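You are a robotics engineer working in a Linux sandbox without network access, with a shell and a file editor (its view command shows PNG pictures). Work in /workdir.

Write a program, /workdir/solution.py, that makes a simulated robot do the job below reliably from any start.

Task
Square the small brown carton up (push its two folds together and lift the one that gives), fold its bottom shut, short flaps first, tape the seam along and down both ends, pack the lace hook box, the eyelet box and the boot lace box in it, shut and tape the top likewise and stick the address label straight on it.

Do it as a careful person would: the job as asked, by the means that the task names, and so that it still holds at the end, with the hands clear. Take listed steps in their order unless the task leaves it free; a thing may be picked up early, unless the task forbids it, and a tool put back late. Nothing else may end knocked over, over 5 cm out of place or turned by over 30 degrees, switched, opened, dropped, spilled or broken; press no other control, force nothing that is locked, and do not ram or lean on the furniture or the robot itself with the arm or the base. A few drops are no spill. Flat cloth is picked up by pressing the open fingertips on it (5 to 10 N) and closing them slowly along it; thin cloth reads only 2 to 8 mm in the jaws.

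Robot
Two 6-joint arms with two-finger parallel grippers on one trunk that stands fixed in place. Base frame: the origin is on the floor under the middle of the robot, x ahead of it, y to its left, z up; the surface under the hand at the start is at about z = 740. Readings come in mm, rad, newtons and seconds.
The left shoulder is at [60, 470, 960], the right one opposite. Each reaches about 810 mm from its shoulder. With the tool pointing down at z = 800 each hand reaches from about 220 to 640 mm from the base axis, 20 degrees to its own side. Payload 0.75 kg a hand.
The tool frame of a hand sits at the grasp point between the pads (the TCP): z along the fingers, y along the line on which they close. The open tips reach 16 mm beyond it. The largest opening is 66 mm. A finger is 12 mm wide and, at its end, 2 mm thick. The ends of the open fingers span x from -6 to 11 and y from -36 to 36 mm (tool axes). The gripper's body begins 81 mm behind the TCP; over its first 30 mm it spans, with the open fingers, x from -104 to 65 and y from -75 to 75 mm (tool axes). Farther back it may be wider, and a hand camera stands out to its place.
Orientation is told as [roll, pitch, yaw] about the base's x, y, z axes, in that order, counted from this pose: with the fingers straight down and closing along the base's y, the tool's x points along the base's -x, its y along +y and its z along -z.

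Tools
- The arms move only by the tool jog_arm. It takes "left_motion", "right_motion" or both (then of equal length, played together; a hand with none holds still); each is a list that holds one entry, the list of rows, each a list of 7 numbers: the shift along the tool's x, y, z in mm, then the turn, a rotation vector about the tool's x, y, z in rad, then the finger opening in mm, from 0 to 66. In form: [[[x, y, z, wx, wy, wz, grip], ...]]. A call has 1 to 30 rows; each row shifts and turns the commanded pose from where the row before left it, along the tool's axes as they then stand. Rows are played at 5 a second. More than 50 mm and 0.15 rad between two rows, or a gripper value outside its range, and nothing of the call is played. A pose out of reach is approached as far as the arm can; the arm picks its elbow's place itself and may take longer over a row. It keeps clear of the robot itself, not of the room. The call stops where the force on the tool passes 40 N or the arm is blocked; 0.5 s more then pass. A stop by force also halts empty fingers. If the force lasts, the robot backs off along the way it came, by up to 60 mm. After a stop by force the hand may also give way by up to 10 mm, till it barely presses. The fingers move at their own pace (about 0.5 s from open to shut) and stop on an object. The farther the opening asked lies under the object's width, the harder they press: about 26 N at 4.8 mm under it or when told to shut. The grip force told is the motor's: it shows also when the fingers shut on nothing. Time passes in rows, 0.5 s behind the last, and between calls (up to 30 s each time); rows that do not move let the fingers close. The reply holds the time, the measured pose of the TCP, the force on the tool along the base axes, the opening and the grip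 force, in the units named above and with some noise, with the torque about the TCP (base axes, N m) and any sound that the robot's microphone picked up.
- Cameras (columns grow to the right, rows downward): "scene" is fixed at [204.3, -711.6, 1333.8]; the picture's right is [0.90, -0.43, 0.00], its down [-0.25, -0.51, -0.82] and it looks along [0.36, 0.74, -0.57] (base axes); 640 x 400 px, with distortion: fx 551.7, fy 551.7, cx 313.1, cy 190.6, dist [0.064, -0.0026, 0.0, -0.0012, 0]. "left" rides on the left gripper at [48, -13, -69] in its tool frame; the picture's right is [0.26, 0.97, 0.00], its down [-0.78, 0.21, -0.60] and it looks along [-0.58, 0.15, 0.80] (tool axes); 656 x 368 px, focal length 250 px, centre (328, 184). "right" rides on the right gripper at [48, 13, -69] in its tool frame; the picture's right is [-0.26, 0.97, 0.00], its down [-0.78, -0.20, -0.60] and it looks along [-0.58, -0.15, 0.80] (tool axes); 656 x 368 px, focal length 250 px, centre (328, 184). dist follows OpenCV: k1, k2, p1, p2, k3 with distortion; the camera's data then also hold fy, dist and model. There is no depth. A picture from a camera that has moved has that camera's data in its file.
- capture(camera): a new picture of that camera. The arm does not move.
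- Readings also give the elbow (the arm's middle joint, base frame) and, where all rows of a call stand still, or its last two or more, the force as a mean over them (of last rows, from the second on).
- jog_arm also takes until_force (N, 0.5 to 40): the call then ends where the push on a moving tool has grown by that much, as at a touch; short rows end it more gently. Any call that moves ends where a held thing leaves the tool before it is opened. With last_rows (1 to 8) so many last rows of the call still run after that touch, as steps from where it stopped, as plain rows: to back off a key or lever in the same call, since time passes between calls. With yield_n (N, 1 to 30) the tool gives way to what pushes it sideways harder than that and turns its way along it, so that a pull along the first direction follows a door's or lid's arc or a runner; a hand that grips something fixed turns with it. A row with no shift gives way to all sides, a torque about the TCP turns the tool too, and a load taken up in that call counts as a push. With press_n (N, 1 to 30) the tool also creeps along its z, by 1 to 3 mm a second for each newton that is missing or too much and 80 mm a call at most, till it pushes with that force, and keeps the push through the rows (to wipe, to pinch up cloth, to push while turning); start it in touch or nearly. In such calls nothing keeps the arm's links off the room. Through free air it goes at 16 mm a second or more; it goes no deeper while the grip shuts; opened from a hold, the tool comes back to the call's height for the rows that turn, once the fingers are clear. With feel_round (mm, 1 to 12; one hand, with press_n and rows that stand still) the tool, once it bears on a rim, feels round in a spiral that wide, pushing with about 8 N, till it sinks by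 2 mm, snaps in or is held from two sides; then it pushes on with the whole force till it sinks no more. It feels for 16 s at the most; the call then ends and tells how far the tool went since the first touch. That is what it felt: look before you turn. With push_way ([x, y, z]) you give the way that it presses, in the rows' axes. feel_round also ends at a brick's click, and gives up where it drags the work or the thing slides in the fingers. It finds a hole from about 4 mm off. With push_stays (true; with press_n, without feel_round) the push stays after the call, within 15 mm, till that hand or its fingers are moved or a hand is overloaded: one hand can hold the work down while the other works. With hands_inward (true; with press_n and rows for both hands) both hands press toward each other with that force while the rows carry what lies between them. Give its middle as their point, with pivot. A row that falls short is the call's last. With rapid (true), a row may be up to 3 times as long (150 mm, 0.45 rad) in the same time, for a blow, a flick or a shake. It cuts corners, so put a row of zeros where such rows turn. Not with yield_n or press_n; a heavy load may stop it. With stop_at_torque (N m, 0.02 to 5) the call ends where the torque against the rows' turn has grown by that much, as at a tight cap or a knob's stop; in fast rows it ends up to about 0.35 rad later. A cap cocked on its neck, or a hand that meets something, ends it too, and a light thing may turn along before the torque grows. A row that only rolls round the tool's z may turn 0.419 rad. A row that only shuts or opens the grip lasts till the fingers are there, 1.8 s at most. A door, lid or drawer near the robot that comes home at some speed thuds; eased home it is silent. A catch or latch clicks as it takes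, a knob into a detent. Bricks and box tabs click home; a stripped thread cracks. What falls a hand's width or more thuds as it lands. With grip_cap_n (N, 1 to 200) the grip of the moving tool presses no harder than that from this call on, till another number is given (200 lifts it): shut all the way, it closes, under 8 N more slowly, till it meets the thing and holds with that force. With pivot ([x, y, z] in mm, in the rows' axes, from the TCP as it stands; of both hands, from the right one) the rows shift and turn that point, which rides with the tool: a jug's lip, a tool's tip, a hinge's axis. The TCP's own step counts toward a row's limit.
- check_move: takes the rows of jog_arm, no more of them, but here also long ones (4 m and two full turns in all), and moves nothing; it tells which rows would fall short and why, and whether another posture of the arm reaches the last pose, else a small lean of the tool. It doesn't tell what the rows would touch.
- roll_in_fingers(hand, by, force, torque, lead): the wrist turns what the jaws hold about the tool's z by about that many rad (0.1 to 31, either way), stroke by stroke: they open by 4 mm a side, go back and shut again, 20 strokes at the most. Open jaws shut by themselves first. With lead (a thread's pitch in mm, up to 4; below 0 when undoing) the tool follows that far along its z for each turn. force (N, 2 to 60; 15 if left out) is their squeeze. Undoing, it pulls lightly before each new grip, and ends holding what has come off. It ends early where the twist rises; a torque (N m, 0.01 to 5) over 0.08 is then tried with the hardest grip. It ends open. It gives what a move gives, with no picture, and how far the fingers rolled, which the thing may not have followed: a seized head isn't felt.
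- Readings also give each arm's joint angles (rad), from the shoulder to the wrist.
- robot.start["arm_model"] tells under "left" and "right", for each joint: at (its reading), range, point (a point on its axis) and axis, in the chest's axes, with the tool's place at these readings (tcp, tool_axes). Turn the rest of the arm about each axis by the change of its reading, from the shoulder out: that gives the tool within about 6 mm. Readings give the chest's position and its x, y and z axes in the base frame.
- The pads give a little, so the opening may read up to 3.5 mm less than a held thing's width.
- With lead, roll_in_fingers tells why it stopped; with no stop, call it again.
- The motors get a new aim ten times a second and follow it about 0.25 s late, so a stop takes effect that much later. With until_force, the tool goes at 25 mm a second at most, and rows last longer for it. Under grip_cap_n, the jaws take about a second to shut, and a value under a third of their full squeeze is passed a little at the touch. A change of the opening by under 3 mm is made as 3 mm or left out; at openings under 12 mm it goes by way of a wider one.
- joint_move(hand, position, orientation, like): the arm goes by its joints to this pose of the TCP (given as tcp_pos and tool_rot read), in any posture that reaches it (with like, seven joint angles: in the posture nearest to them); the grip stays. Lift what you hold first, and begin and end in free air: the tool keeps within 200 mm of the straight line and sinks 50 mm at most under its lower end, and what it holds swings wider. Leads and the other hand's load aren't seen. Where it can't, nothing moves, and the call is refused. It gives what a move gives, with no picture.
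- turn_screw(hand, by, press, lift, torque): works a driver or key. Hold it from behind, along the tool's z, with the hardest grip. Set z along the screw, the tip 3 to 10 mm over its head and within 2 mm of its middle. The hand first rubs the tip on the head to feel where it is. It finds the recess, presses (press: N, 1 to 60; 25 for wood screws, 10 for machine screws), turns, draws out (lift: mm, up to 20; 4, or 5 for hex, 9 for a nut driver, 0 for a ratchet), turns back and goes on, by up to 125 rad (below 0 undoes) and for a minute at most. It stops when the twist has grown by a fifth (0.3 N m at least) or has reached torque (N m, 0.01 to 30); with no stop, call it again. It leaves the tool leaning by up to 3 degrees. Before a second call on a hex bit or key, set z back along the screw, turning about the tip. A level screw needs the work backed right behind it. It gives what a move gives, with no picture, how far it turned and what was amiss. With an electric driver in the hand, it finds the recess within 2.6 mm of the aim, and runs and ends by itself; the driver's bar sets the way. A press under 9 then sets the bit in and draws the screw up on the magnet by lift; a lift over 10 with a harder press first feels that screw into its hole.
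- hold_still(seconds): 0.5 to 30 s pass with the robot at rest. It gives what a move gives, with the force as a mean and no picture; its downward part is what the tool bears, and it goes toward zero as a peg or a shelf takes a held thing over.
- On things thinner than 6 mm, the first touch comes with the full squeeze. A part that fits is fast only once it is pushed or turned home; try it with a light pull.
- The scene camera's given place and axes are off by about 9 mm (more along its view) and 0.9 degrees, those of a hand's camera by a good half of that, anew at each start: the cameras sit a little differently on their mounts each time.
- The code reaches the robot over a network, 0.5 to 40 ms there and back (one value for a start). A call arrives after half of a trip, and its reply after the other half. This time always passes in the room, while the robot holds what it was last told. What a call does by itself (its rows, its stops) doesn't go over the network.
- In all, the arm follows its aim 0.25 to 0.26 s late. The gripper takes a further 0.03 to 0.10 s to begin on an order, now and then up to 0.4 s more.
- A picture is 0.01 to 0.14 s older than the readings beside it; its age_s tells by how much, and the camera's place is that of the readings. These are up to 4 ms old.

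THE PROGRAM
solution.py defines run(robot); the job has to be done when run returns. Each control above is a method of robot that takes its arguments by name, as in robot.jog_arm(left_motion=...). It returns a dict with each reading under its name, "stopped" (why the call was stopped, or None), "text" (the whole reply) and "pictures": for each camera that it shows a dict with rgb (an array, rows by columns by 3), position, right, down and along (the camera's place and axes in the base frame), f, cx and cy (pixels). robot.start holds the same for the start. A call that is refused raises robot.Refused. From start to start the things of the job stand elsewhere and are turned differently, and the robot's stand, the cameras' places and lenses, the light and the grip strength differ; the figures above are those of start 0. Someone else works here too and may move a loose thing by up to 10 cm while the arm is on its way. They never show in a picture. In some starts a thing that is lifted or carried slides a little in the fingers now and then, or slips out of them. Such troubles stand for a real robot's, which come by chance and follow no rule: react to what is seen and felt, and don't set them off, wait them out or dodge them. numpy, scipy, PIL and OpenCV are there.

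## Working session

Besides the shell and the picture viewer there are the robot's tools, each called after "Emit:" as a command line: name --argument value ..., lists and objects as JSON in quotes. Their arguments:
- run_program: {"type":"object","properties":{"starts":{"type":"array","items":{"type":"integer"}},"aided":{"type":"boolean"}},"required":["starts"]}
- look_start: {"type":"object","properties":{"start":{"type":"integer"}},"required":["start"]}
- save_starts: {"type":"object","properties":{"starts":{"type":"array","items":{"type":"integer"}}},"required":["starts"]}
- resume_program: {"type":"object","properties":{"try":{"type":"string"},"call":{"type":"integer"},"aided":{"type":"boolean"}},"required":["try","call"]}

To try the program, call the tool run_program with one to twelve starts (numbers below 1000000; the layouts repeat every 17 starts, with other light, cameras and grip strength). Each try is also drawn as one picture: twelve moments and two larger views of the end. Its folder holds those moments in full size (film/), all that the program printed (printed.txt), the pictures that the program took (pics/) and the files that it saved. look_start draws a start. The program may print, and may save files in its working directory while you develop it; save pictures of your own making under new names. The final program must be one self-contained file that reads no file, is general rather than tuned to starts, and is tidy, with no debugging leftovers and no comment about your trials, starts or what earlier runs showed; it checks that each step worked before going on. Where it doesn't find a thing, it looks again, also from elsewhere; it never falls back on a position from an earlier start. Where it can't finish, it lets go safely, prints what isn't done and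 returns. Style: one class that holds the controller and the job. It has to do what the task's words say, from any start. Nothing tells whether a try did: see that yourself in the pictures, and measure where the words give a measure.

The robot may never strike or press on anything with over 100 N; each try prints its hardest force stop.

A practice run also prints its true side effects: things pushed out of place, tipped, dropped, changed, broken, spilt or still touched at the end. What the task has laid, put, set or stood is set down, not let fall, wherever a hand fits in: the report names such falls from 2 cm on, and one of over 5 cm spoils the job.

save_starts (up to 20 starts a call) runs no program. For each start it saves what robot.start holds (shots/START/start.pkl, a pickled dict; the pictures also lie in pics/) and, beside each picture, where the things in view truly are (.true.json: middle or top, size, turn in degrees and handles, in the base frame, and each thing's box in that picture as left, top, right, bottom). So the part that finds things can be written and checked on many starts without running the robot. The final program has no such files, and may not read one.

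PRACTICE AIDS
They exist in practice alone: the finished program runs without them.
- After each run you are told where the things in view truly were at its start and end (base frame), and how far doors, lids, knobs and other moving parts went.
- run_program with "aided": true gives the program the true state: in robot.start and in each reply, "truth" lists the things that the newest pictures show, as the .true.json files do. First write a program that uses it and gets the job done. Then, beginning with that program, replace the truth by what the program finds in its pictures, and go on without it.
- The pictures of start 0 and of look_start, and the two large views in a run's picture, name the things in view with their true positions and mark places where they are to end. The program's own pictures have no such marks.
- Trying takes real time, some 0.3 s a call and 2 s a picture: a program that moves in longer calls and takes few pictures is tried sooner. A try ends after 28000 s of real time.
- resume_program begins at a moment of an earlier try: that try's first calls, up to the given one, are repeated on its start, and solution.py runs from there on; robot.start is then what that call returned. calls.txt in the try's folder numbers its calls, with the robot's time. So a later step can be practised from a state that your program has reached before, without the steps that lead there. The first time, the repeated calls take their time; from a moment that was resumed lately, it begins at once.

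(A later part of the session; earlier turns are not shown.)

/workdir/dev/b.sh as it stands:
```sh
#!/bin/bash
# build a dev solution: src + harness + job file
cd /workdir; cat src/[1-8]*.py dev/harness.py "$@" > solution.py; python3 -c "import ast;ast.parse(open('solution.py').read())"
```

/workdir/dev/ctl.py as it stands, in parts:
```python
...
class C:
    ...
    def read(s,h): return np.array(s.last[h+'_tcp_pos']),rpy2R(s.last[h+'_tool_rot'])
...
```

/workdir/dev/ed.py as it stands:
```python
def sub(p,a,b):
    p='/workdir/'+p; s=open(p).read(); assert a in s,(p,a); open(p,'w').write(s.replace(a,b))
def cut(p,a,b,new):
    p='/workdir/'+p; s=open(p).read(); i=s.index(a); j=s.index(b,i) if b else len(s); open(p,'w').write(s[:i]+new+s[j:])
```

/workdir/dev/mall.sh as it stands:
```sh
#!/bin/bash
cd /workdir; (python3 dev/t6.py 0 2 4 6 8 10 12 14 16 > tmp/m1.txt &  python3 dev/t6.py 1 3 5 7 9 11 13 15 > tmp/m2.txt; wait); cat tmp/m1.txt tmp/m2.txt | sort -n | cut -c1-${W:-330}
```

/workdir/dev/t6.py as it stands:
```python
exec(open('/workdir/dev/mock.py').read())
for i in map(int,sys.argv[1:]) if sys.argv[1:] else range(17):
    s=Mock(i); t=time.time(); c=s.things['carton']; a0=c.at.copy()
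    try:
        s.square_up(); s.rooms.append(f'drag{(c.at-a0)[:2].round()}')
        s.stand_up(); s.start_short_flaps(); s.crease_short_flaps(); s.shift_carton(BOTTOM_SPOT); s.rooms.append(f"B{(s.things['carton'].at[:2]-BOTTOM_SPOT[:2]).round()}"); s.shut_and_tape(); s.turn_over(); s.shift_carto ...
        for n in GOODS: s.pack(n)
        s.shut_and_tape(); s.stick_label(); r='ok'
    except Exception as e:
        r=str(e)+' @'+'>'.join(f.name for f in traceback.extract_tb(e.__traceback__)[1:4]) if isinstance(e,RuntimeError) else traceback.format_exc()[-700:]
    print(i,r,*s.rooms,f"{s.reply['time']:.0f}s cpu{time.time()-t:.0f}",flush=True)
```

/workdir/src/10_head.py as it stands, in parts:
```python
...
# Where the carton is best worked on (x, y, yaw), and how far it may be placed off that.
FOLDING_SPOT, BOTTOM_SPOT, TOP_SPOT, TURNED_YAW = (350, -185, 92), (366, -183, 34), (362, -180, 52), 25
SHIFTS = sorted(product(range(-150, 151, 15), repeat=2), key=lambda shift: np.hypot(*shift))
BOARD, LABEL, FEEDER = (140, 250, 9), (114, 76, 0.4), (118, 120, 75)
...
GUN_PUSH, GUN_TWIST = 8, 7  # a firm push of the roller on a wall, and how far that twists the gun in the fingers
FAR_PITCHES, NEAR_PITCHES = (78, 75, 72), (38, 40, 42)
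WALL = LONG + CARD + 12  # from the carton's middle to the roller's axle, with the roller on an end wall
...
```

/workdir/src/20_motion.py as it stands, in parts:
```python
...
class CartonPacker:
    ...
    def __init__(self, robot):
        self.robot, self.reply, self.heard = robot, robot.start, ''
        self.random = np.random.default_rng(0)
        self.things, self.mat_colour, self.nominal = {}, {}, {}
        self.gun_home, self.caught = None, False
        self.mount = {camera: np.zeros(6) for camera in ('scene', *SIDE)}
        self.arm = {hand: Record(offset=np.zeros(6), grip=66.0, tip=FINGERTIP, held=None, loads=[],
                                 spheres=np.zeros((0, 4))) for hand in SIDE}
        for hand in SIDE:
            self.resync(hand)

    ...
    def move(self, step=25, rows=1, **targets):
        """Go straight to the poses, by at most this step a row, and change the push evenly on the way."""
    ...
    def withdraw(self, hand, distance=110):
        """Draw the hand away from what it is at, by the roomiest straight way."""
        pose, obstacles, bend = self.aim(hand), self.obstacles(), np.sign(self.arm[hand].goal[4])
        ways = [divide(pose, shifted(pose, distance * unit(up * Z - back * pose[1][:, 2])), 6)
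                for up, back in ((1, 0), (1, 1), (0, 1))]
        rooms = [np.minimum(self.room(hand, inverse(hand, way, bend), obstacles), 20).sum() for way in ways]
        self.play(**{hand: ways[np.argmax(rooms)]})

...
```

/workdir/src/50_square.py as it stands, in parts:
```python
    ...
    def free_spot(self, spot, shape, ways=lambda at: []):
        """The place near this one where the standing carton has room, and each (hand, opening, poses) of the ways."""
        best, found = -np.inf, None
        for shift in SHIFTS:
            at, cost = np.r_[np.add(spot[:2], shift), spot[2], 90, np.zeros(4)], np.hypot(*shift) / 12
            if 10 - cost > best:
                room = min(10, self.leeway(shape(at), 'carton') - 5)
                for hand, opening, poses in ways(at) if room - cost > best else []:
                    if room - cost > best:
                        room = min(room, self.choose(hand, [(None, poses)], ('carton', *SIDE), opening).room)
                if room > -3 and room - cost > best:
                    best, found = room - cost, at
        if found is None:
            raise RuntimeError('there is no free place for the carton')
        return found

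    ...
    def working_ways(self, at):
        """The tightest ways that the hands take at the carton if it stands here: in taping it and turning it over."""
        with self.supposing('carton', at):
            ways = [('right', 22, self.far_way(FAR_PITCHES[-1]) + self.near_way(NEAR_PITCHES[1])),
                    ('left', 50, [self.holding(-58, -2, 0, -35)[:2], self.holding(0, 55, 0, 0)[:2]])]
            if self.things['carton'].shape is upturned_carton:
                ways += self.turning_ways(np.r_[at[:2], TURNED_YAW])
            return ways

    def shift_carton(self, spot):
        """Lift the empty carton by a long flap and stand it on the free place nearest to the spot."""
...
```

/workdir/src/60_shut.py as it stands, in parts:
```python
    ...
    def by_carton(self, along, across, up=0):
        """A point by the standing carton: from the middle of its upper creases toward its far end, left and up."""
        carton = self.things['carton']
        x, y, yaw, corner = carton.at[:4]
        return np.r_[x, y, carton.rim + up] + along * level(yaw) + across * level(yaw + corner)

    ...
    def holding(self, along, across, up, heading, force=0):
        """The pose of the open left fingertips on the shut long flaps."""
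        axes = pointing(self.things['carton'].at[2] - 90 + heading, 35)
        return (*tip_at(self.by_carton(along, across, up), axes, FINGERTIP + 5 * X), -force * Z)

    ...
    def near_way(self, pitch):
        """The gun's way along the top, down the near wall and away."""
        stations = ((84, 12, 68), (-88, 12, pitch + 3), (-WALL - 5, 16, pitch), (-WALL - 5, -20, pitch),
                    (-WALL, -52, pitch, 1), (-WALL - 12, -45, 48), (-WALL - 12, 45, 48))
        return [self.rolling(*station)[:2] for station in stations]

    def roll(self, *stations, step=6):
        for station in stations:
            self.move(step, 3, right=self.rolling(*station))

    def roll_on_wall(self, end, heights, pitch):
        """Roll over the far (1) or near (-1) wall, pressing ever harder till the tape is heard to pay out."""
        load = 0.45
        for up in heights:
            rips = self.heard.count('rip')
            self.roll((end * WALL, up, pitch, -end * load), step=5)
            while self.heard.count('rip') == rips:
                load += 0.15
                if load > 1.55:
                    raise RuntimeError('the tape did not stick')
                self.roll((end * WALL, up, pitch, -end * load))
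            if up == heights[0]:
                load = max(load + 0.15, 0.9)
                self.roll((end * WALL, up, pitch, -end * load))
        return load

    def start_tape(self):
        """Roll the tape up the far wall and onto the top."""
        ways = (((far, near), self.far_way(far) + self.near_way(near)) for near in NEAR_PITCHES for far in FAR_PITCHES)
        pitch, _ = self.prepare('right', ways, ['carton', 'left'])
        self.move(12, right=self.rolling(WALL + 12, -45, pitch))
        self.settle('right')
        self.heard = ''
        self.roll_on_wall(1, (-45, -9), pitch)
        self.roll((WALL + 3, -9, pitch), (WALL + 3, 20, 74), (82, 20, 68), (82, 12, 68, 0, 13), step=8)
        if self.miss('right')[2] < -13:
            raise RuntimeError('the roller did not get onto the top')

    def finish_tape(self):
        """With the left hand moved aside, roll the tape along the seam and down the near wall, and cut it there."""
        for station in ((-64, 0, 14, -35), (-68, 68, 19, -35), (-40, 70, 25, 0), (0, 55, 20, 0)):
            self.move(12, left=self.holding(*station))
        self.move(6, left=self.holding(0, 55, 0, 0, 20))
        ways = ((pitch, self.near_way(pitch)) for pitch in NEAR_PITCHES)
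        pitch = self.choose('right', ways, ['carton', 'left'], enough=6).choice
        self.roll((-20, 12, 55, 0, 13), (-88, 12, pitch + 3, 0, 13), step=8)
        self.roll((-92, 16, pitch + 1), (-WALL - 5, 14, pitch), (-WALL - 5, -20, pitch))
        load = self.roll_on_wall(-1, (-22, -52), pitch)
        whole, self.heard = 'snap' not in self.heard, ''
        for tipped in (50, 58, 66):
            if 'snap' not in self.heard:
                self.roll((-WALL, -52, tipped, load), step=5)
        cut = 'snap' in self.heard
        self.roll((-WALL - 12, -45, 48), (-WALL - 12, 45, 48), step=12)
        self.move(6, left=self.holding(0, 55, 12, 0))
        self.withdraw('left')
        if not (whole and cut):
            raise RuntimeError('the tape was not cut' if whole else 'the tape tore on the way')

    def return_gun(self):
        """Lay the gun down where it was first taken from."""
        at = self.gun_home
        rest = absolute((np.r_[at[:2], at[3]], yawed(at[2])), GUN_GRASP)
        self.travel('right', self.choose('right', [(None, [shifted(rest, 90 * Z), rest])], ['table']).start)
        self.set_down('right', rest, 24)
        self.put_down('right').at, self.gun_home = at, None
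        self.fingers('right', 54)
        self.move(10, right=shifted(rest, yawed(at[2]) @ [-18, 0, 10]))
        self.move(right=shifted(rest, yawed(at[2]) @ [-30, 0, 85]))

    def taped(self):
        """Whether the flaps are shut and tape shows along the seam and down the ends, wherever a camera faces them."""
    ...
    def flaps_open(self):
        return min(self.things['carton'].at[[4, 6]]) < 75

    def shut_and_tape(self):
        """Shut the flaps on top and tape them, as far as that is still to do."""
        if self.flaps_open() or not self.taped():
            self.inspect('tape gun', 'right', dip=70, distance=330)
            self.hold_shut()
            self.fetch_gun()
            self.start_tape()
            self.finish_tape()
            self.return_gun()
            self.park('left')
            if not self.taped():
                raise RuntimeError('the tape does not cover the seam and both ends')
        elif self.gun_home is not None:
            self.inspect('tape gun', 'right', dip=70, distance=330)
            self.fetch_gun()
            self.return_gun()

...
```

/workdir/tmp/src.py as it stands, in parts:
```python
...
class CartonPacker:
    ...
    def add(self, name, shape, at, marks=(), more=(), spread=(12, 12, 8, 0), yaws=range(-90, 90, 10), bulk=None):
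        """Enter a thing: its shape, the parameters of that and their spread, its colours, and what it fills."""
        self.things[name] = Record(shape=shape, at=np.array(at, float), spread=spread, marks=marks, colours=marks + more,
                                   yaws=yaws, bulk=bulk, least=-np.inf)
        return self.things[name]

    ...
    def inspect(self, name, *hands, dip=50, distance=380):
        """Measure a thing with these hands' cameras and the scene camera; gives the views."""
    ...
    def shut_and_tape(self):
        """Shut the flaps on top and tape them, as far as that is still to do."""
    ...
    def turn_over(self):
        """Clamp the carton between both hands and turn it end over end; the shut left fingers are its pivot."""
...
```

```bash
cd /workdir; python3 - <<'E'
exec(open('/workdir/dev/ed.py').read())
sub('src/10_head.py',"(350, -185, 92), (366, -183, 34), (362, -180, 52), 25","(350, -185, 92), (375, -178, 35), (368, -180, 55), 25")
sub('src/50_square.py',"self.near_way(NEAR_PITCHES[1])","self.near_way(NEAR_PITCHES[-1])")
sub('src/10_head.py',"(78, 75, 72), (38, 40, 42)","(78, 75, 72), (38, 40, 41.5)")
s=open('src/60_shut.py').read()
a=s.index("    def roll_on_wall"); b=s.index("    def start_tape")
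s=s[:a]+'''    def roll_on_wall(self, end, up, pitch, least):
        """Roll to this height on the far (1) or near (-1) wall, pressing ever harder till tape is heard to pay out."""
        rips = self.heard.count('rip')
        for load in np.arange(least, 1.7, 0.15):
            self.roll((end * WALL, up, pitch, -end * load), step=5)
            if self.heard.count('rip') > rips:
                return load
        raise RuntimeError('the tape did not stick')

    def touch_wall(self, end, up, pitch):
        """Stick the tape to a wall; gives a load under which it goes on sticking."""
        load = max(self.roll_on_wall(end, up, pitch, 0.45) + 0.15, 0.9)
        self.roll((end * WALL, up, pitch, -end * load))
        return load

'''+s[b:]
s=s.replace("self.roll_on_wall(1, (-45, -9), pitch)","self.roll_on_wall(1, -9, pitch, self.touch_wall(1, -45, pitch))")
a=s.index("        load = self.roll_on_wall(-1, (-22, -52), pitch)"); b=s.index("    def return_gun")
s=s[:a]+'''        load = self.touch_wall(-1, -22, pitch)
        self.torn = 'snap' in self.heard
        load = self.roll_on_wall(-1, -52, pitch, load)
        for tipped in (50, 58, 66):
            if self.heard.rfind('rip') > self.heard.rfind('snap'):
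                self.roll((-WALL, -52, tipped, load), step=5)
        self.roll((-WALL - 12, -45, 48), (-WALL - 12, 45, 48), step=12)
        self.move(6, left=self.holding(0, 55, 12, 0))
        self.withdraw('left')

'''+s[b:]
s=s.replace("if self.flaps_open() or not self.taped():","if self.flaps_open() or self.torn or not self.taped():")
s=s.replace("""            if not self.taped():
                raise RuntimeError('the tape does not cover the seam and both ends')""","""            if self.torn or not self.taped():
                raise RuntimeError('the tape does not run along the seam and down both ends in one piece')""")
open('src/60_shut.py','w').write(s)
sub('src/10_head.py',"self.gun_home, self.caught = None, False","self.gun_home, self.caught, self.torn = None, False, False") if 'self.gun_home, self.caught = None' in open('src/10_head.py').read() else sub('src/20_motion.py',"self.gun_home, self.caught = None, False","self.gun_home, self.caught, self.torn = None, False, False")
sub('src/70_pack.py',"""        carton = self.things['carton']
        views = self.inspect('carton', 'right', dip=70, distance=300)""","""        carton = self.things['carton']
        carton.colours = 'card', 'amber', 'white'
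        views = self.inspect('carton', 'right', dip=70, distance=300)""")
E
W=200 dev/mall.sh; ls runs/085_start8 | head -20; grep -n "fingers" runs/087_start1/log.txt | cut -c1-150 | tail -8; grep -n "left the tool" -B6 -A3 runs/085_start8/log.txt | cut -c1-260 | tail -14
```

```text
0 ok drag[-45. -27.] B[-45.  15.] turn_over:r4(tape gun#12/s30@3/40) turn_over:l5(base#1/s20@3/19) face_flaps:r-0(leaflet#3/s9@1/9) 956s cpu11
1 ok drag[-12.   3.] B[-15.  15.] face_flaps:r-0(leaflet#3/s9@1/9) 943s cpu10
2 ok drag[ -7. -18.] B[0. 0.] face_flaps:r-0(leaflet#3/s9@1/9) 930s cpu14
3 ok drag[-25.  37.] B[0. 0.] face_flaps:r-0(leaflet#3/s9@1/9) 990s cpu9
4 there is no free place for the carton @shift_carton>free_spot drag[-11.   1.] 325s cpu6
5 ok drag[-0. -1.] B[ 15. -15.] face_flaps:r-0(leaflet#3/s9@1/9) 887s cpu16
6 ok drag[-6. 27.] B[0. 0.] face_flaps:r-0(leaflet#3/s9@1/9) 948s cpu9
7 ok drag[-10. -30.] B[-15.  15.] face_flaps:r-0(leaflet#3/s9@1/9) 992s cpu10
8 ok drag[ 0. -1.] B[0. 0.] face_flaps:r-0(leaflet#3/s9@1/9) 974s cpu16
9 ok drag[-18.  20.] B[0. 0.] face_flaps:r-0(leaflet#3/s9@1/9) 982s cpu15
10 there is no free place for the carton @shift_carton>free_spot drag[ 20. -17.] 290s cpu4
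11 ok drag[ 0. -1.] B[0. 0.] face_flaps:r-0(leaflet#3/s9@1/9) 973s cpu11
12 ok drag[-38. -11.] B[0. 0.] face_flaps:r-0(leaflet#3/s9@1/9) 949s cpu8
13 ok drag[-10. -33.] B[-15.  15.] face_flaps:r-0(leaflet#3/s9@1/9) 936s cpu11
14 ok drag[-0. -1.] B[-45.  15.] turn_over:l5(base#1/s20@3/19) face_flaps:r-0(leaflet#3/s9@1/9) 929s cpu9
15 ok drag[-52.  53.] B[0. 0.] face_flaps:r-0(leaflet#3/s9@1/9) 995s cpu10
16 there is no free place for the carton @shift_carton>free_spot drag[-67.   6.] 297s cpu5
calls.txt
film
film.png
log.txt
pics
printed.txt
shots.pkl
solution.py
trace.pkl
24:[702 1289s]    .fingers:476  L tip[332.6 -229.2 848 ] m[1.6 -0.9 0.4] F[-1 1 22] R tip[403.2 -514.4 754.2] m[1.1 -0.1 0.4] F[-3 2 9] w21.8 g33.6 
75:[751 1365s]    .fingers:476  R tip[404 -516.7 756.2] m[0.8 -2.6 2.2] F[ 2 -1 -12] 
78:[757 1374s]    .fingers:476  L tip[322.1 -150.4 978.4] m[0.5 -1.3 8.8] F[ 3 -19  1] 
79:[760 1382s]    .fingers:476  R tip[381.4 -467.9 1101.8] m[0.3 2.1 2.2] F[5 -1 2] 
80:[763 1387s]    .fingers:476  L tip[377.7 469.7 1096.7] m[-3.5 -0.3 -3 ] F[8 -2 4] 
96:[791 1431s]    .fingers:476  L tip[455.5 140.1 821 ] m[0.3 -0.9 6 ] F[-4 6 8] w2.2 g33.1 
111:[810 1466s]    .fingers:476  L tip[366.5 -122.1 855.7] m[-0.2 1.8 -0.3] F[-3 5 4] R tip[358.6 -190.8 846.3] m[-2.1 -0.1 -3.2] F[7 4 18] 
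110-[258 568s]    .fingers:469  R tip[344.1 -254.9 876.2] m[0 0 0] F[-0 0 1] TRUE [ 357.6 -158.9  861. ] -84.0 tilt 90 W 87.2 {'leftB': 92, 'backB': -5, 'rightB': 154}
111-[259 583s]    .wait 40.0 18.5 4.0 TRUE [ 357.6 -158.9  861. ] -84.0 tilt 90 W 87.2 {'leftB': 92, 'backB': -5, 'rightB': 154}
112-[260 584s]    .fingers:469  R tip[344.3 -254.9 876.5] m[0.2 0 0.4] F[1 0 -4] TRUE [ 357.6 -158.9  861. ] -84.0 tilt 90 W 87.2 {'leftB': 92, 'backB': -5, 'rightB': 129}
--
385-[624 1227s]    .finish_tape:1407  L tip[343.2 -139.9 919 ] m[-0.3 0.6 3.9] F[-1 -2 23] R tip[277.7 -240.5 871.6] m[9.1 5.8 13.1] F[6 3 2] w22.4 g24.4 ROLLER[-117.1  11.6 -55.6] turned[-1.4 2.7 -4.9] axle[3.8 -0 ] 
386-[625 1229s]   !! jog_arm ['heard: snap'] [-1.9 -1.  21.8] [-10.8  -4.5  -9.7]
387-[625 1229s]    .finish_tape:1411  L tip[343.2 -139.8 919 ] m[-0.3 0.7 3.9] F[-2 -1 22] R tip[278.7 -241  868.6] m[10.1 5.2 10.1] F[-11 -4 -10] w22.8 g25.2 ROLLER[-119.6  10.9 -57.6] turned[-0.3 2.5 -5.2] axle[2.5 -1 ] 
388-[626 1230s]    .finish_tape:1413  L tip[343.2 -139.8 919.1] m[-0.3 0.7 4 ] F[-1 0 23] R tip[253.9 -256  862.1] m[2.4 0.5 2.6] F[7 1 -6] w22.8 g24.8 ROLLER[-151.5  11.6 -64.1] turned[-0.5 2.6 -6 ] axle[1.8 -2 ] 
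389-[627 1232s]    .finish_tape:1413  L tip[343.2 -139.8 919.1] m[-0.3 0.7 4 ] F[-1 -1 23] R tip[252.2 -256.1 954.6] m[0.7 0.4 0.1] F[-6  1 -13] w22.8 g24.9 ROLLER[-153  12  28.7] turned[-0  2.5 -6 ] axle[1.3 -2.1] 
390-[628 1233s]    .finish_tape:1414  L tip[344 -140  925.2] m[0.5 0.6 -1.9] F[0 1 -8] ROLLER[-153.3  12  28.7] turned[-0.8 3 -5.8] axle[2.1 -1.9] 
391:[631 1240s]   !! joint_move ['stopped (right hand): the held thing left the tool; the commanded pose is now the measured one'] [ 3.7 -8.5  3. ] [ 1.1 -3.5 -9.4]
392-[633 1243s]    .set_down:458  R tip[640.4 -584.1 816.4] m[4.1 -4.8 23.4] F[-4 0 9] ROLLER[-84.8 -436.8 -145.5] turned[-2.9  0.7 -17.2] axle[0 57.3] 
393-[634 1244s]    .settle:454  R tip[642.6 -581  822.1] m[6.2 -1.7 29.1] F[-3 2 16] ROLLER[-84.8 -436.8 -145.5] turned[-1  3 -19.3] axle[0 57.3] 
394-[635 1244s]    .settle:454  R tip[644.9 -583.7 822.3] m[8.6 -4.5 29.3] F[-5 4 11] ROLLER[-84.8 -436.8 -145.5] turned[-0.7  3.1 -19.3] axle[0 57.3] 
```

```bash
cd /workdir; python3 - <<'E'
exec(open('/workdir/dev/ed.py').read())
sub('src/10_head.py',"(375, -178, 35), (368, -180, 55), 25","(369, -180, 35), (364, -180, 53), 25")
sub('src/10_head.py',"SHIFTS = sorted(product(range(-150, 151, 15), repeat=2), key=lambda shift: np.hypot(*shift))",
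"""SHIFTS = sorted((np.hypot(x, y) / 12 + abs(yaw) / 4, (x, y, yaw))
                for x, y, yaw in product(range(-120, 121, 10), range(-120, 121, 10), (0, 4, -4, 8, -8)))""")
sub('src/50_square.py',"""        for shift in SHIFTS:
            at, cost = np.r_[np.add(spot[:2], shift), spot[2], 90, np.zeros(4)], np.hypot(*shift) / 12
""","""        for cost, shift in SHIFTS:
            at = np.r_[np.add(spot, shift), 90, np.zeros(4)]
""")
sub('dev/t6.py',"""{(s.things['carton'].at[:2]-BOTTOM_SPOT[:2]).round()}"); s.shut_and_tape(); s.turn_over(); s.shift_carton(TOP_SPOT)""","""{(s.things['carton'].at[:3]-BOTTOM_SPOT).round()}"); s.shut_and_tape(); s.turn_over(); s.rooms.append(f"U{(s.things['carton'].at[:3]).round()}"); s.shift_carton(TOP_SPOT); s.rooms.append(f"T{(s.things['carton'].at[:3]-TOP_SPOT).round()}")""")
E
time W=220 dev/mall.sh; grep -h "choose right (7" tmp/mock/log*.txt | cut -c1-60 | awk '{print $5,$6}' | sort | uniq -c
```

```text
0 ok drag[-45. -27.] B[-20.  20.   4.] U[ 349. -160.   25.] T[0. 0. 0.] 943s cpu13
1 ok drag[-12.   3.] B[ 0. 10.  0.] U[ 369. -170.   25.] T[0. 0. 0.] 935s cpu10
2 ok drag[ -7. -18.] B[0. 0. 0.] U[ 369. -180.   25.] T[0. 0. 0.] 933s cpu16
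3 ok drag[-25.  37.] B[0. 0. 0.] U[ 369. -180.   25.] T[0. 0. 0.] 992s cpu10
4 ok drag[-11.   1.] B[-10. -30.   4.] start_tape:r0(self/s20@27/34) U[ 349. -220.   25.] T[0. 0. 0.] 976s cpu23
5 ok drag[-0. -1.] B[  0. -20.   4.] U[ 369. -210.   25.] T[0. 0. 0.] 884s cpu17
6 ok drag[-6. 27.] B[0. 0. 0.] U[ 369. -180.   25.] T[0. 0. 0.] 948s cpu9
7 ok drag[-10. -30.] B[ 0. 10.  0.] U[ 369. -170.   25.] T[0. 0. 0.] 988s cpu10
8 ok drag[ 0. -1.] B[0. 0. 0.] U[ 369. -180.   25.] T[0. 0. 0.] 971s cpu11
9 ok drag[-18.  20.] B[0. 0. 0.] U[ 369. -180.   25.] T[0. 0. 0.] 984s cpu16
10 ok drag[ 20. -17.] B[-20. -30.   8.] start_tape:r5(self/s20@27/34) turn_over:l6(base#1/s20@3/19) U[ 349. -210.   25.] T[0. 0. 0.] 922s cpu18
11 ok drag[ 0. -1.] B[0. 0. 0.] U[ 369. -180.   25.] T[0. 0. 0.] 971s cpu11
12 ok drag[-38. -11.] B[0. 0. 0.] U[ 369. -180.   25.] T[0. 0. 0.] 951s cpu9
13 ok drag[-10. -33.] B[ 0. 10.  0.] U[ 369. -170.   25.] T[0. 0. 0.] 934s cpu11
14 ok drag[-0. -1.] B[-30.  10.   0.] U[ 339. -200.   25.] T[0. 0. 0.] 926s cpu15
15 ok drag[-52.  53.] B[0. 0. 0.] U[ 369. -180.   25.] T[0. 0. 0.] 998s cpu11
16 there is no free place for the carton @shift_carton>free_spot drag[-67.   6.] 297s cpu22
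      3 (75, 40)
     10 (75, 41.5)
     16 (78, 38)
      3 (78, 41.5)
real	2m18.275s
user	3m51.125s
sys	0m1.789s
```

```bash
cd /workdir; dev/b.sh dev/j3.py; (nohup top -b -d 120 -n 30 -w 150 > tmp/top.txt 2>&1 &)
```

```text
(no output)
```

Emit:
run_program --starts '[8,11,12,4,27,34]' --aided true

```text
start 8: the program ran to its end; ended at 484 s after 225 calls; force stops 0; side effects: none; picture: runs/088_start8/film.png
truly, at the start (base frame, mm): small brown carton middle [395.0, -104.0, 742.0], turned -88.0 degrees; lace hook box middle [332.0, 330.0, 766.0], turned -94.0 degrees; small brown carton inside top [350.0, -105.0, 813.0], turned -88.0 degrees; eyelet box middle [327.0, 243.0, 765.0], turned -94.0 degrees; boot lace box middle [322.0, 160.0, 764.0], turned -94.0 degrees; address label middle [477.0, 167.0, 815.0], turned -108.0 degrees; goods board middle [327.0, 245.0, 744.0], turned -94.0 degrees; small brown carton left bottom flap middle [311.0, -77.0, 748.0], turned to 0.0 degrees (shut 90.0, open 0.0); small brown carton front bottom flap middle [308.0, -107.0, 742.0], turned to 0.0 degrees (shut 90.0, open 0.0); small brown carton left wall middle [394.0, -74.0, 748.0], turned to 2.0 degrees (shut 90.0, open 0.0); label feeder middle [502.0, 159.0, 777.0], turned -108.0 degrees; small brown carton back bottom flap middle [313.0, -247.0, 751.0], turned to 0.0 degrees (shut 90.0, open 0.0); small brown carton back wall middle [399.0, -244.0, 751.0], turned to 178.0 degrees (shut 90.0, open 0.0); small brown carton left top flap middle [476.0, -71.0, 748.0], turned to 0.0 degrees (shut 90.0, open 0.0); small brown carton front top flap middle [481.0, -101.0, 742.0], turned to 0.0 degrees (shut 90.0, open 0.0); small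 brown carton right bottom flap middle [318.0, -277.0, 744.0], turned to -0.0 degrees (shut 90.0, open 0.0)
truly, at the end (base frame, mm): small brown carton middle [393.0, -23.0, 742.0], turned -88.0 degrees; lace hook box middle [332.0, 330.0, 766.0], turned -94.0 degrees; small brown carton inside top [348.0, -24.0, 813.0], turned -88.0 degrees; eyelet box middle [327.0, 243.0, 765.0], turned -94.0 degrees; boot lace box middle [322.0, 160.0, 764.0], turned -94.0 degrees; address label middle [477.0, 167.0, 815.0], turned -108.0 degrees; edge fence middle [543.0, 602.0, 769.0], turned -180.0 degrees; striker plate middle [543.0, 664.0, 765.0], turned -180.0 degrees; red tape gun middle [476.0, -513.0, 769.0], turned 5.0 degrees; goods board middle [327.0, 245.0, 744.0], turned -94.0 degrees; plate board middle [543.0, 668.0, 750.0], turned -90.0 degrees
truly, parts that move: small brown carton left bottom flap turns from 90 (shut) to 0 (open) degrees: 0 at the start, 0 to 0 on the way, 0 at the end; small brown carton front bottom flap turns from 90 (shut) to 0 (open) degrees: 0 at the start, 0 to 0.4 on the way, 0.4 at the end; small brown carton left wall turns from 90 (shut) to 0 (open) degrees: 2 at the start, 2 to 86.2 on the way, 38.7 at the end; small brown carton back bottom flap turns from 90 (shut) to 0 (open) degrees: 0 at the start, 0 to 0 on the way, 0 at the end; small brown carton back wall turns from 90 (shut) to 0 (open) degrees: 178 at the start, 93.8 to 178 on the way, 141.3 at the end; small brown carton left top flap turns from 90 (shut) to 0 (open) degrees: 0 at the start, 0 to 0 on the way, 0 at the end; small brown carton front top flap turns from 90 (shut) to 0 (open) degrees: 0 at the start, 0 to 0.1 on the way, 0.1 at the end; small brown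 carton right bottom flap turns from 90 (shut) to 0 (open) degrees: -0 at the start, -0 to -0 on the way, -0 at the end
Trouble in square: there is no room for the left hand.
Trouble in square: there is no room for the left hand.
Trouble in square: there is no room for the left hand.
Trouble in square: there is no room for the left hand.

start 11: the program ran to its end; ended at 1084 s after 536 calls; force stops 0; side effects: none; picture: runs/088_start11/film.png
truly, at the start (base frame, mm): small brown carton middle [418.0, -100.0, 742.0], turned -90.0 degrees; lace hook box middle [369.0, 117.0, 766.0], turned 87.0 degrees; small brown carton inside top [373.0, -100.0, 813.0], turned -90.0 degrees; eyelet box middle [374.0, 204.0, 765.0], turned 86.0 degrees; boot lace box middle [379.0, 288.0, 764.0], turned 86.0 degrees; address label middle [522.0, 220.0, 815.0], turned -90.0 degrees; label feeder middle [548.0, 220.0, 777.0], turned -90.0 degrees; goods board middle [374.0, 202.0, 744.0], turned 87.0 degrees; small brown carton left bottom flap middle [336.0, -70.0, 748.0], turned to 0.0 degrees (shut 90.0, open 0.0); small brown carton front bottom flap middle [332.0, -100.0, 742.0], turned to 0.0 degrees (shut 90.0, open 0.0); small brown carton left wall middle [418.0, -70.0, 748.0], turned to 2.0 degrees (shut 90.0, open 0.0); small brown carton back bottom flap middle [332.0, -240.0, 751.0], turned to 0.0 degrees (shut 90.0, open 0.0); small brown carton right bottom flap middle [336.0, -270.0, 744.0], turned to -0.0 degrees (shut 90.0, open 0.0); small brown carton back wall middle [418.0, -240.0, 751.0], turned to 178.0 degrees (shut 90.0, open 0.0); small brown carton left top flap middle [500.0, -70.0, 748.0], turned to 0.0 degrees (shut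 90.0, open 0.0); small brown carton front top flap middle [504.0, -100.0, 742.0], turned to 0.0 degrees (shut 90.0, open 0.0)
truly, at the end (base frame, mm): small brown carton middle [310.0, -95.0, 861.0], turned -132.0 degrees; lace hook box middle [369.0, 117.0, 766.0], turned 87.0 degrees; small brown carton inside top [363.0, -143.0, 906.0], turned -132.0 degrees; eyelet box middle [374.0, 204.0, 765.0], turned 86.0 degrees; boot lace box middle [379.0, 288.0, 764.0], turned 86.0 degrees; address label middle [522.0, 220.0, 815.0], turned -90.0 degrees; orange t-shirt middle [456.0, -798.0, 784.0], its own corners (two of the hem, then the upper outer ends) [[550.0, -789.0, 744.0], [446.0, -817.0, 742.0], [537.0, -669.0, 752.0], [525.0, -857.0, 741.0]], the middle of its top edge [346.0, -765.0, 744.0], 12% lying open; edge fence middle [543.0, 652.0, 769.0], turned -180.0 degrees; small brown carton right wall middle [293.0, -221.0, 861.0], turned to 87.3 degrees (shut 90.0, open 0.0); red tape gun middle [461.0, -432.0, 769.0], turned 3.0 degrees; small brown carton right bottom flap middle [317.0, -195.0, 907.0], turned to 92.4 degrees (shut 90.0, open 0.0)
truly, parts that move: small brown carton left bottom flap turns from 90 (shut) to 0 (open) degrees: 0 at the start, 0 to 155.2 on the way, 93.9 at the end; small brown carton front bottom flap turns from 90 (shut) to 0 (open) degrees: 0 at the start, 0 to 90.5 on the way, 53.3 at the end; small brown carton left wall turns from 90 (shut) to 0 (open) degrees: 2 at the start, 2 to 135 on the way, 87.3 at the end; small brown carton back bottom flap turns from 90 (shut) to 0 (open) degrees: 0 at the start, -20 to 90.5 on the way, 53.3 at the end; small brown carton right bottom flap turns from 90 (shut) to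 0 (open) degrees: -0 at the start, -0 to 152.5 on the way, 92.4 at the end; small brown carton back wall turns from 90 (shut) to 0 (open) degrees: 178 at the start, 45 to 178 on the way, 92.7 at the end; small brown carton left top flap turns from 90 (shut) to 0 (open) degrees: 0 at the start, 0 to 0 on the way, -0 at the end; small brown carton front top flap turns from 90 (shut) to 0 (open) degrees: 0 at the start, 0 to 2.5 on the way, 1.1 at the end
Trouble in tape1: there is no room for the right hand.
Trouble in tape1: there is no room for the right hand.
Trouble in tape1: there is no room for the right hand.
Trouble in tape1: there is no room for the right hand.

start 12: the program ran to its end; ended at 1075 s after 566 calls; force stops 0; side effects: none; picture: runs/088_start12/film.png
truly, at the start (base frame, mm): small brown carton middle [468.0, -200.0, 742.0], turned -90.0 degrees; lace hook box middle [393.0, 220.0, 766.0], turned -90.0 degrees; small brown carton inside top [423.0, -200.0, 813.0], turned -90.0 degrees; eyelet box middle [393.0, 133.0, 765.0], turned -90.0 degrees; boot lace box middle [393.0, 49.0, 764.0], turned -90.0 degrees; address label middle [572.0, 120.0, 815.0], turned -90.0 degrees; goods board middle [393.0, 135.0, 744.0], turned -90.0 degrees; small brown carton left bottom flap middle [386.0, -170.0, 748.0], turned to 0.0 degrees (shut 90.0, open 0.0); small brown carton front bottom flap middle [382.0, -200.0, 742.0], turned to 0.0 degrees (shut 90.0, open 0.0); small brown carton back bottom flap middle [382.0, -340.0, 751.0], turned to 0.0 degrees (shut 90.0, open 0.0); small brown carton left wall middle [468.0, -170.0, 748.0], turned to 2.0 degrees (shut 90.0, open 0.0); label feeder middle [598.0, 120.0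, 777.0], turned -90.0 degrees; small brown carton right bottom flap middle [386.0, -370.0, 744.0], turned to -0.0 degrees (shut 90.0, open 0.0); small brown carton back wall middle [468.0, -340.0, 751.0], turned to 178.0 degrees (shut 90.0, open 0.0); small brown carton right wall middle [468.0, -370.0, 744.0], turned to 2.0 degrees (shut 90.0, open 0.0); small brown carton left top flap middle [551.0, -170.0, 748.0], turned to 0.0 degrees (shut 90.0, open 0.0)
truly, at the end (base frame, mm): small brown carton middle [350.0, -112.0, 861.0], turned -143.0 degrees; lace hook box middle [393.0, 220.0, 766.0], turned -90.0 degrees; small brown carton inside top [393.0, -169.0, 906.0], turned -143.0 degrees; eyelet box middle [393.0, 133.0, 765.0], turned -90.0 degrees; boot lace box middle [393.0, 49.0, 764.0], turned -90.0 degrees; address label middle [572.0, 120.0, 815.0], turned -90.0 degrees; small brown carton back bottom flap middle [421.0, -202.0, 933.0], turned to 53.3 degrees (shut 90.0, open 0.0); small brown carton right bottom flap middle [340.0, -207.0, 907.0], turned to 90.9 degrees (shut 90.0, open 0.0); small brown carton right wall middle [312.0, -230.0, 861.0], turned to 91.1 degrees (shut 90.0, open 0.0); small brown carton back wall middle [438.0, -225.0, 861.0], turned to 88.9 degrees (shut 90.0, open 0.0); small brown carton front bottom flap middle [367.0, -135.0, 933.0], turned to 53.4 degrees (shut 90.0, open 0.0); red tape gun middle [500.0, -529.0, 769.0], turned 3.0 degrees; small brown carton left bottom flap middle [447.0, -129.0, 908.0], turned to 89.4 degrees (shut 90.0, open 0.0); edge fence middle [593.0, 552.0, 769.0], turned -180.0 degrees; small brown carton right top flap middle [312.0, -230.0, 779.0], turned to -0.0 degrees (shut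 90.0, open 0.0); small brown carton back top flap middle [439.0, -226.0, 775.0], turned to -1.0 degrees (shut 90.0, open 0.0)
truly, parts that move: small brown carton left bottom flap turns from 90 (shut) to 0 (open) degrees: 0 at the start, 0 to 147.5 on the way, 89.4 at the end; small brown carton front bottom flap turns from 90 (shut) to 0 (open) degrees: 0 at the start, -1.5 to 90.7 on the way, 53.4 at the end; small brown carton back bottom flap turns from 90 (shut) to 0 (open) degrees: 0 at the start, -6.8 to 90.5 on the way, 53.3 at the end; small brown carton left wall turns from 90 (shut) to 0 (open) degrees: 2 at the start, 2 to 132.5 on the way, 91.1 at the end; small brown carton right bottom flap turns from 90 (shut) to 0 (open) degrees: -0 at the start, -0 to 150 on the way, 90.9 at the end; small brown carton back wall turns from 90 (shut) to 0 (open) degrees: 178 at the start, 47.5 to 178 on the way, 88.9 at the end; small brown carton right wall turns from 90 (shut) to 0 (open) degrees: 2 at the start, 2 to 132.5 on the way, 91.1 at the end; small brown carton left top flap turns from 90 (shut) to 0 (open) degrees: 0 at the start, 0 to 1.2 on the way, 1 at the end
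Trouble in tape1: the tape did not stick.
Trouble in tape1: there is no room for the right hand.
Trouble in tape1: there is no room for the right hand.
Trouble in tape1: there is no room for the right hand.

start 4: the program ran to its end; ended at 549 s after 260 calls; force stops 0; side effects: none; picture: runs/088_start4/film.png
truly, at the start (base frame, mm): small brown carton middle [396.0, -182.0, 742.0], turned -97.0 degrees; lace hook box middle [296.0, 14.0, 766.0], turned 83.0 degrees; small brown carton inside top [352.0, -177.0, 813.0], turned -97.0 degrees; eyelet box middle [308.0, 100.0, 765.0], turned 83.0 degrees; boot lace box middle [318.0, 183.0, 764.0], turned 83.0 degrees; address label middle [464.0, 111.0, 815.0], turned -105.0 degrees; small brown carton left wall middle [399.0, -152.0, 748.0], turned to 2.0 degrees (shut 90.0, open 0.0); goods board middle [307.0, 98.0, 744.0], turned 83.0 degrees; small brown carton left bottom flap middle [318.0, -142.0, 748.0], turned to 0.0 degrees (shut 90.0, open 0.0); small brown carton front bottom flap middle [310.0, -172.0, 742.0], turned to 0.0 degrees (shut 90.0, open 0.0); label feeder middle [489.0, 104.0, 777.0], turned -105.0 degrees; small brown carton left top flap middle [481.0, -162.0, 748.0], turned to 0.0 degrees (shut 90.0, open 0.0); small brown carton front top flap middle [482.0, -192.0, 742.0], turned to 0.0 degrees (shut 90.0, open 0.0); small brown carton back wall middle [379.0, -321.0, 751.0], turned to 178.0 degrees (shut 90.0, open 0.0); small brown carton back bottom flap middle [294.0, -311.0, 751.0], turned to 0.0 degrees (shut 90.0, open 0.0); small brown carton back top flap middle [465.0, -331.0, 751.0], turned to 0.0 degrees (shut 90.0, open 0.0)
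truly, at the end (base frame, mm): small brown carton middle [411.0, -175.0, 861.0], turned -106.0 degrees; lace hook box middle [296.0, 17.0, 766.0], turned 85.0 degrees; boot lace box middle [318.0, 184.0, 764.0], turned 83.0 degrees; small brown carton right bottom flap middle [448.0, -301.0, 944.0], turned to 0.0 degrees (shut 90.0, open 0.0); small brown carton right wall middle [448.0, -301.0, 861.0], turned to 82.8 degrees (shut 90.0, open 0.0); red tape gun middle [402.0, -541.0, 769.0], turned 23.0 degrees; small brown carton back bottom flap middle [544.0, -232.0, 948.0], turned to -1.1 degrees (shut 90.0, open 0.0); small brown carton front bottom flap middle [411.0, -175.0, 948.0], turned to 0.2 degrees (shut 90.0, open 0.0); small brown carton right top flap middle [448.0, -301.0, 779.0], turned to 0.0 degrees (shut 90.0, open 0.0); small brown carton back wall middle [543.0, -232.0, 861.0], turned to 97.2 degrees (shut 90.0, open 0.0); edge fence middle [493.0, 552.0, 769.0], turned -180.0 degrees; small brown carton back top flap middle [543.0, -231.0, 775.0], turned to 1.0 degrees (shut 90.0, open 0.0); small brown carton left bottom flap middle [506.0, -106.0, 944.0], turned to 1.2 degrees (shut 90.0, open 0.0); striker plate middle [493.0, 614.0, 765.0], turned -180.0 degrees; small brown carton front top flap middle [412.0, -175.0, 775.0], turned to 1.4 degrees (shut 90.0, open 0.0); plate board middle [493.0, 618.0, 750.0], turned -90.0 degrees
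truly, parts that move: small brown carton left wall turns from 90 (shut) to 0 (open) degrees: 2 at the start, 2 to 135 on the way, 82.8 at the end; small brown carton left bottom flap turns from 90 (shut) to 0 (open) degrees: 0 at the start, 0 to 2.9 on the way, 1.2 at the end; small brown carton front bottom flap turns from 90 (shut) to 0 (open) degrees: 0 at the start, 0 to 0.2 on the way, 0.2 at the end; small brown carton left top flap turns from 90 (shut) to 0 (open) degrees: 0 at the start, 0 to 0 on the way, -0 at the end; small brown carton front top flap turns from 90 (shut) to 0 (open) degrees: 0 at the start, 0 to 1.4 on the way, 1.4 at the end; small brown carton back wall turns from 90 (shut) to 0 (open) degrees: 178 at the start, 45 to 178 on the way, 97.2 at the end; small brown carton back bottom flap turns from 90 (shut) to 0 (open) degrees: 0 at the start, -10.3 to 0 on the way, -1.1 at the end; small brown carton back top flap turns from 90 (shut) to 0 (open) degrees: 0 at the start, 0 to 1 on the way, 1 at the end
Trouble in stand: the fingers missed the flap.
Trouble in stand: there is no room for the right hand.
Trouble in stand: there is no room for the right hand.
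Trouble in stand: there is no room for the right hand.

start 27: the program ran to its end; ended at 881 s after 420 calls; force stops 0; side effects: none; picture: runs/088_start27/film.png
truly, at the start (base frame, mm): small brown carton middle [380.0, -165.0, 742.0], turned -114.0 degrees; lace hook box middle [329.0, 197.0, 766.0], turned -91.0 degrees; small brown carton inside top [340.0, -146.0, 813.0], turned -114.0 degrees; eyelet box middle [328.0, 110.0, 765.0], turned -91.0 degrees; boot lace box middle [327.0, 26.0, 764.0], turned -91.0 degrees; address label middle [464.0, 196.0, 815.0], turned -79.0 degrees; goods board middle [328.0, 112.0, 744.0], turned -91.0 degrees; small brown carton left wall middle [393.0, -137.0, 748.0], turned to 2.0 degrees (shut 90.0, open 0.0); label feeder middle [490.0, 201.0, 777.0], turned -79.0 degrees; small brown carton left bottom flap middle [317.0, -104.0, 748.0], turned to 0.0 degrees (shut 90.0, open 0.0); small brown carton left top flap middle [468.0, -170.0, 748.0], turned to 0.0 degrees (shut 90.0, open 0.0); small brown carton back wall middle [324.0, -292.0, 751.0], turned to 178.0 degrees (shut 90.0, open 0.0); small brown carton front bottom flap middle [301.0, -130.0, 742.0], turned to 0.0 degrees (shut 90.0, open 0.0); small brown carton front top flap middle [459.0, -200.0, 742.0], turned to 0.0 degrees (shut 90.0, open 0.0); small brown carton back bottom flap middle [245.0, -257.0, 751.0], turned to 0.0 degrees (shut 90.0, open 0.0); small brown carton back top flap middle [403.0, -327.0, 751.0], turned to 0.0 degrees (shut 90.0, open 0.0)
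truly, at the end (base frame, mm): small brown carton middle [291.0, -105.0, 861.0], turned -144.0 degrees; lace hook box middle [329.0, 197.0, 766.0], turned -91.0 degrees; small brown carton inside top [333.0, -163.0, 906.0], turned -144.0 degrees; eyelet box middle [328.0, 110.0, 765.0], turned -91.0 degrees; boot lace box middle [327.0, 29.0, 764.0], turned -91.0 degrees; address label middle [464.0, 196.0, 815.0], turned -79.0 degrees; small brown carton back bottom flap middle [354.0, -201.0, 933.0], turned to 53.3 degrees (shut 90.0, open 0.0); small brown carton right bottom flap middle [279.0, -205.0, 906.0], turned to 93.4 degrees (shut 90.0, open 0.0); small brown carton back wall middle [371.0, -225.0, 861.0], turned to 92.7 degrees (shut 90.0, open 0.0); small brown carton right wall middle [249.0, -225.0, 861.0], turned to 87.3 degrees (shut 90.0, open 0.0); red tape gun middle [513.0, -496.0, 769.0], turned -18.0 degrees; small brown carton front bottom flap middle [308.0, -128.0, 933.0], turned to 53.3 degrees (shut 90.0, open 0.0); small brown carton left bottom flap middle [383.0, -124.0, 906.0], turned to 93.4 degrees (shut 90.0, open 0.0); small brown carton right top flap middle [249.0, -225.0, 779.0], turned to 0.0 degrees (shut 90.0, open 0.0); label feeder middle [490.0, 201.0, 777.0], turned -79.0 degrees; small brown carton left wall middle [413.0, -105.0, 861.0], turned to 87.3 degrees (shut 90.0, open 0.0)
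truly, parts that move: small brown carton left wall turns from 90 (shut) to 0 (open) degrees: 2 at the start, 2 to 135 on the way, 87.3 at the end; small brown carton left bottom flap turns from 90 (shut) to 0 (open) degrees: 0 at the start, 0 to 154.4 on the way, 93.4 at the end; small brown carton left top flap turns from 90 (shut) to 0 (open) degrees: 0 at the start, 0 to 0 on the way, -0 at the end; small brown carton back wall turns from 90 (shut) to 0 (open) degrees: 178 at the start, 45 to 178 on the way, 92.7 at the end; small brown carton front bottom flap turns from 90 (shut) to 0 (open) degrees: 0 at the start, 0 to 90.5 on the way, 53.3 at the end; small brown carton front top flap turns from 90 (shut) to 0 (open) degrees: 0 at the start, 0 to 4 on the way, 1.2 at the end; small brown carton back bottom flap turns from 90 (shut) to 0 (open) degrees: 0 at the start, -18.8 to 90.5 on the way, 53.3 at the end; small brown carton back top flap turns from 90 (shut) to 0 (open) degrees: 0 at the start, -0.8 to 1.3 on the way, 0.4 at the end
Trouble in tape1: there is no room for the right hand.
Trouble in tape1: there is no room for the right hand.
Trouble in tape1: there is no room for the right hand.
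Trouble in tape1: there is no room for the right hand.

start 34: the program ran to its end; ended at 1791 s after 968 calls; force stops 0; side effects: none; picture: runs/088_start34/film.png
truly, at the start (base frame, mm): small brown carton middle [475.0, -49.0, 742.0], turned -81.0 degrees; lace hook box middle [338.0, 154.0, 766.0], turned 86.0 degrees; small brown carton inside top [431.0, -57.0, 813.0], turned -81.0 degrees; eyelet box middle [344.0, 241.0, 765.0], turned 86.0 degrees; boot lace box middle [351.0, 325.0, 764.0], turned 86.0 degrees; address label middle [514.0, 203.0, 815.0], turned -82.0 degrees; small brown carton left bottom flap middle [389.0, -33.0, 748.0], turned to 0.0 degrees (shut 90.0, open 0.0); small brown carton front bottom flap middle [390.0, -63.0, 742.0], turned to 0.0 degrees (shut 90.0, open 0.0); small brown carton back bottom flap middle [413.0, -202.0, 751.0], turned to 0.0 degrees (shut 90.0, open 0.0); small brown carton left wall middle [470.0, -20.0, 748.0], turned to 2.0 degrees (shut 90.0, open 0.0); small brown carton right bottom flap middle [421.0, -231.0, 744.0], turned to -0.0 degrees (shut 90.0, open 0.0); small brown carton back wall middle [498.0, -187.0, 751.0], turned to 178.0 degrees (shut 90.0, open 0.0); small brown carton right wall middle [503.0, -217.0, 744.0], turned to 2.0 degrees (shut 90.0, open 0.0); goods board middle [344.0, 239.0, 744.0], turned 86.0 degrees; small brown carton left top flap middle [552.0, -6.0, 748.0], turned to 0.0 degrees (shut 90.0, open 0.0); small brown carton front top flap middle [560.0, -35.0, 742.0], turned to 0.0 degrees (shut 90.0, open 0.0)
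truly, at the end (base frame, mm): small brown carton middle [327.0, -124.0, 792.0], turned 52.0 degrees; address label middle [378.0, -158.0, 845.0], turned 142.0 degrees; small brown carton left top flap middle [342.0, -217.0, 839.0], turned to 90.0 degrees (shut 90.0, open 0.0); small brown carton left wall middle [321.0, -246.0, 792.0], turned to 87.7 degrees (shut 90.0, open 0.0); small brown carton back top flap middle [415.0, -187.0, 843.0], turned to 90.2 degrees (shut 90.0, open 0.0); small brown carton front top flap middle [355.0, -146.0, 843.0], turned to 90.3 degrees (shut 90.0, open 0.0); edge fence middle [543.0, 602.0, 769.0], turned -180.0 degrees; red tape gun middle [521.0, -469.0, 769.0], turned 8.0 degrees; small brown carton back wall middle [443.0, -209.0, 792.0], turned to 92.3 degrees (shut 90.0, open 0.0); striker plate middle [543.0, 664.0, 765.0], turned -180.0 degrees; goods board middle [344.0, 239.0, 744.0], turned 86.0 degrees
truly, parts that move: small brown carton left bottom flap turns from 90 (shut) to 0 (open) degrees: 0 at the start, 0 to 155 on the way, 89.7 at the end; small brown carton front bottom flap turns from 90 (shut) to 0 (open) degrees: 0 at the start, 0 to 90.5 on the way, 90 at the end; small brown carton back bottom flap turns from 90 (shut) to 0 (open) degrees: 0 at the start, -7.6 to 90.5 on the way, 90 at the end; small brown carton left wall turns from 90 (shut) to 0 (open) degrees: 2 at the start, 2 to 135 on the way, 87.7 at the end; small brown carton right bottom flap turns from 90 (shut) to 0 (open) degrees: -0 at the start, -0 to 153.1 on the way, 89.7 at the end; small brown carton back wall turns from 90 (shut) to 0 (open) degrees: 178 at the start, 45 to 178 on the way, 92.3 at the end; small brown carton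 right wall turns from 90 (shut) to 0 (open) degrees: 2 at the start, 2 to 135 on the way, 87.7 at the end; small brown carton left top flap turns from 90 (shut) to 0 (open) degrees: 0 at the start, 0 to 156.1 on the way, 90 at the end
Trouble in tape1: the tape does not run along the seam and down both ends in one piece.
Trouble in pack2: the fingers missed the boot lace box.
Trouble in crease2: the fingers missed the short flap.
```

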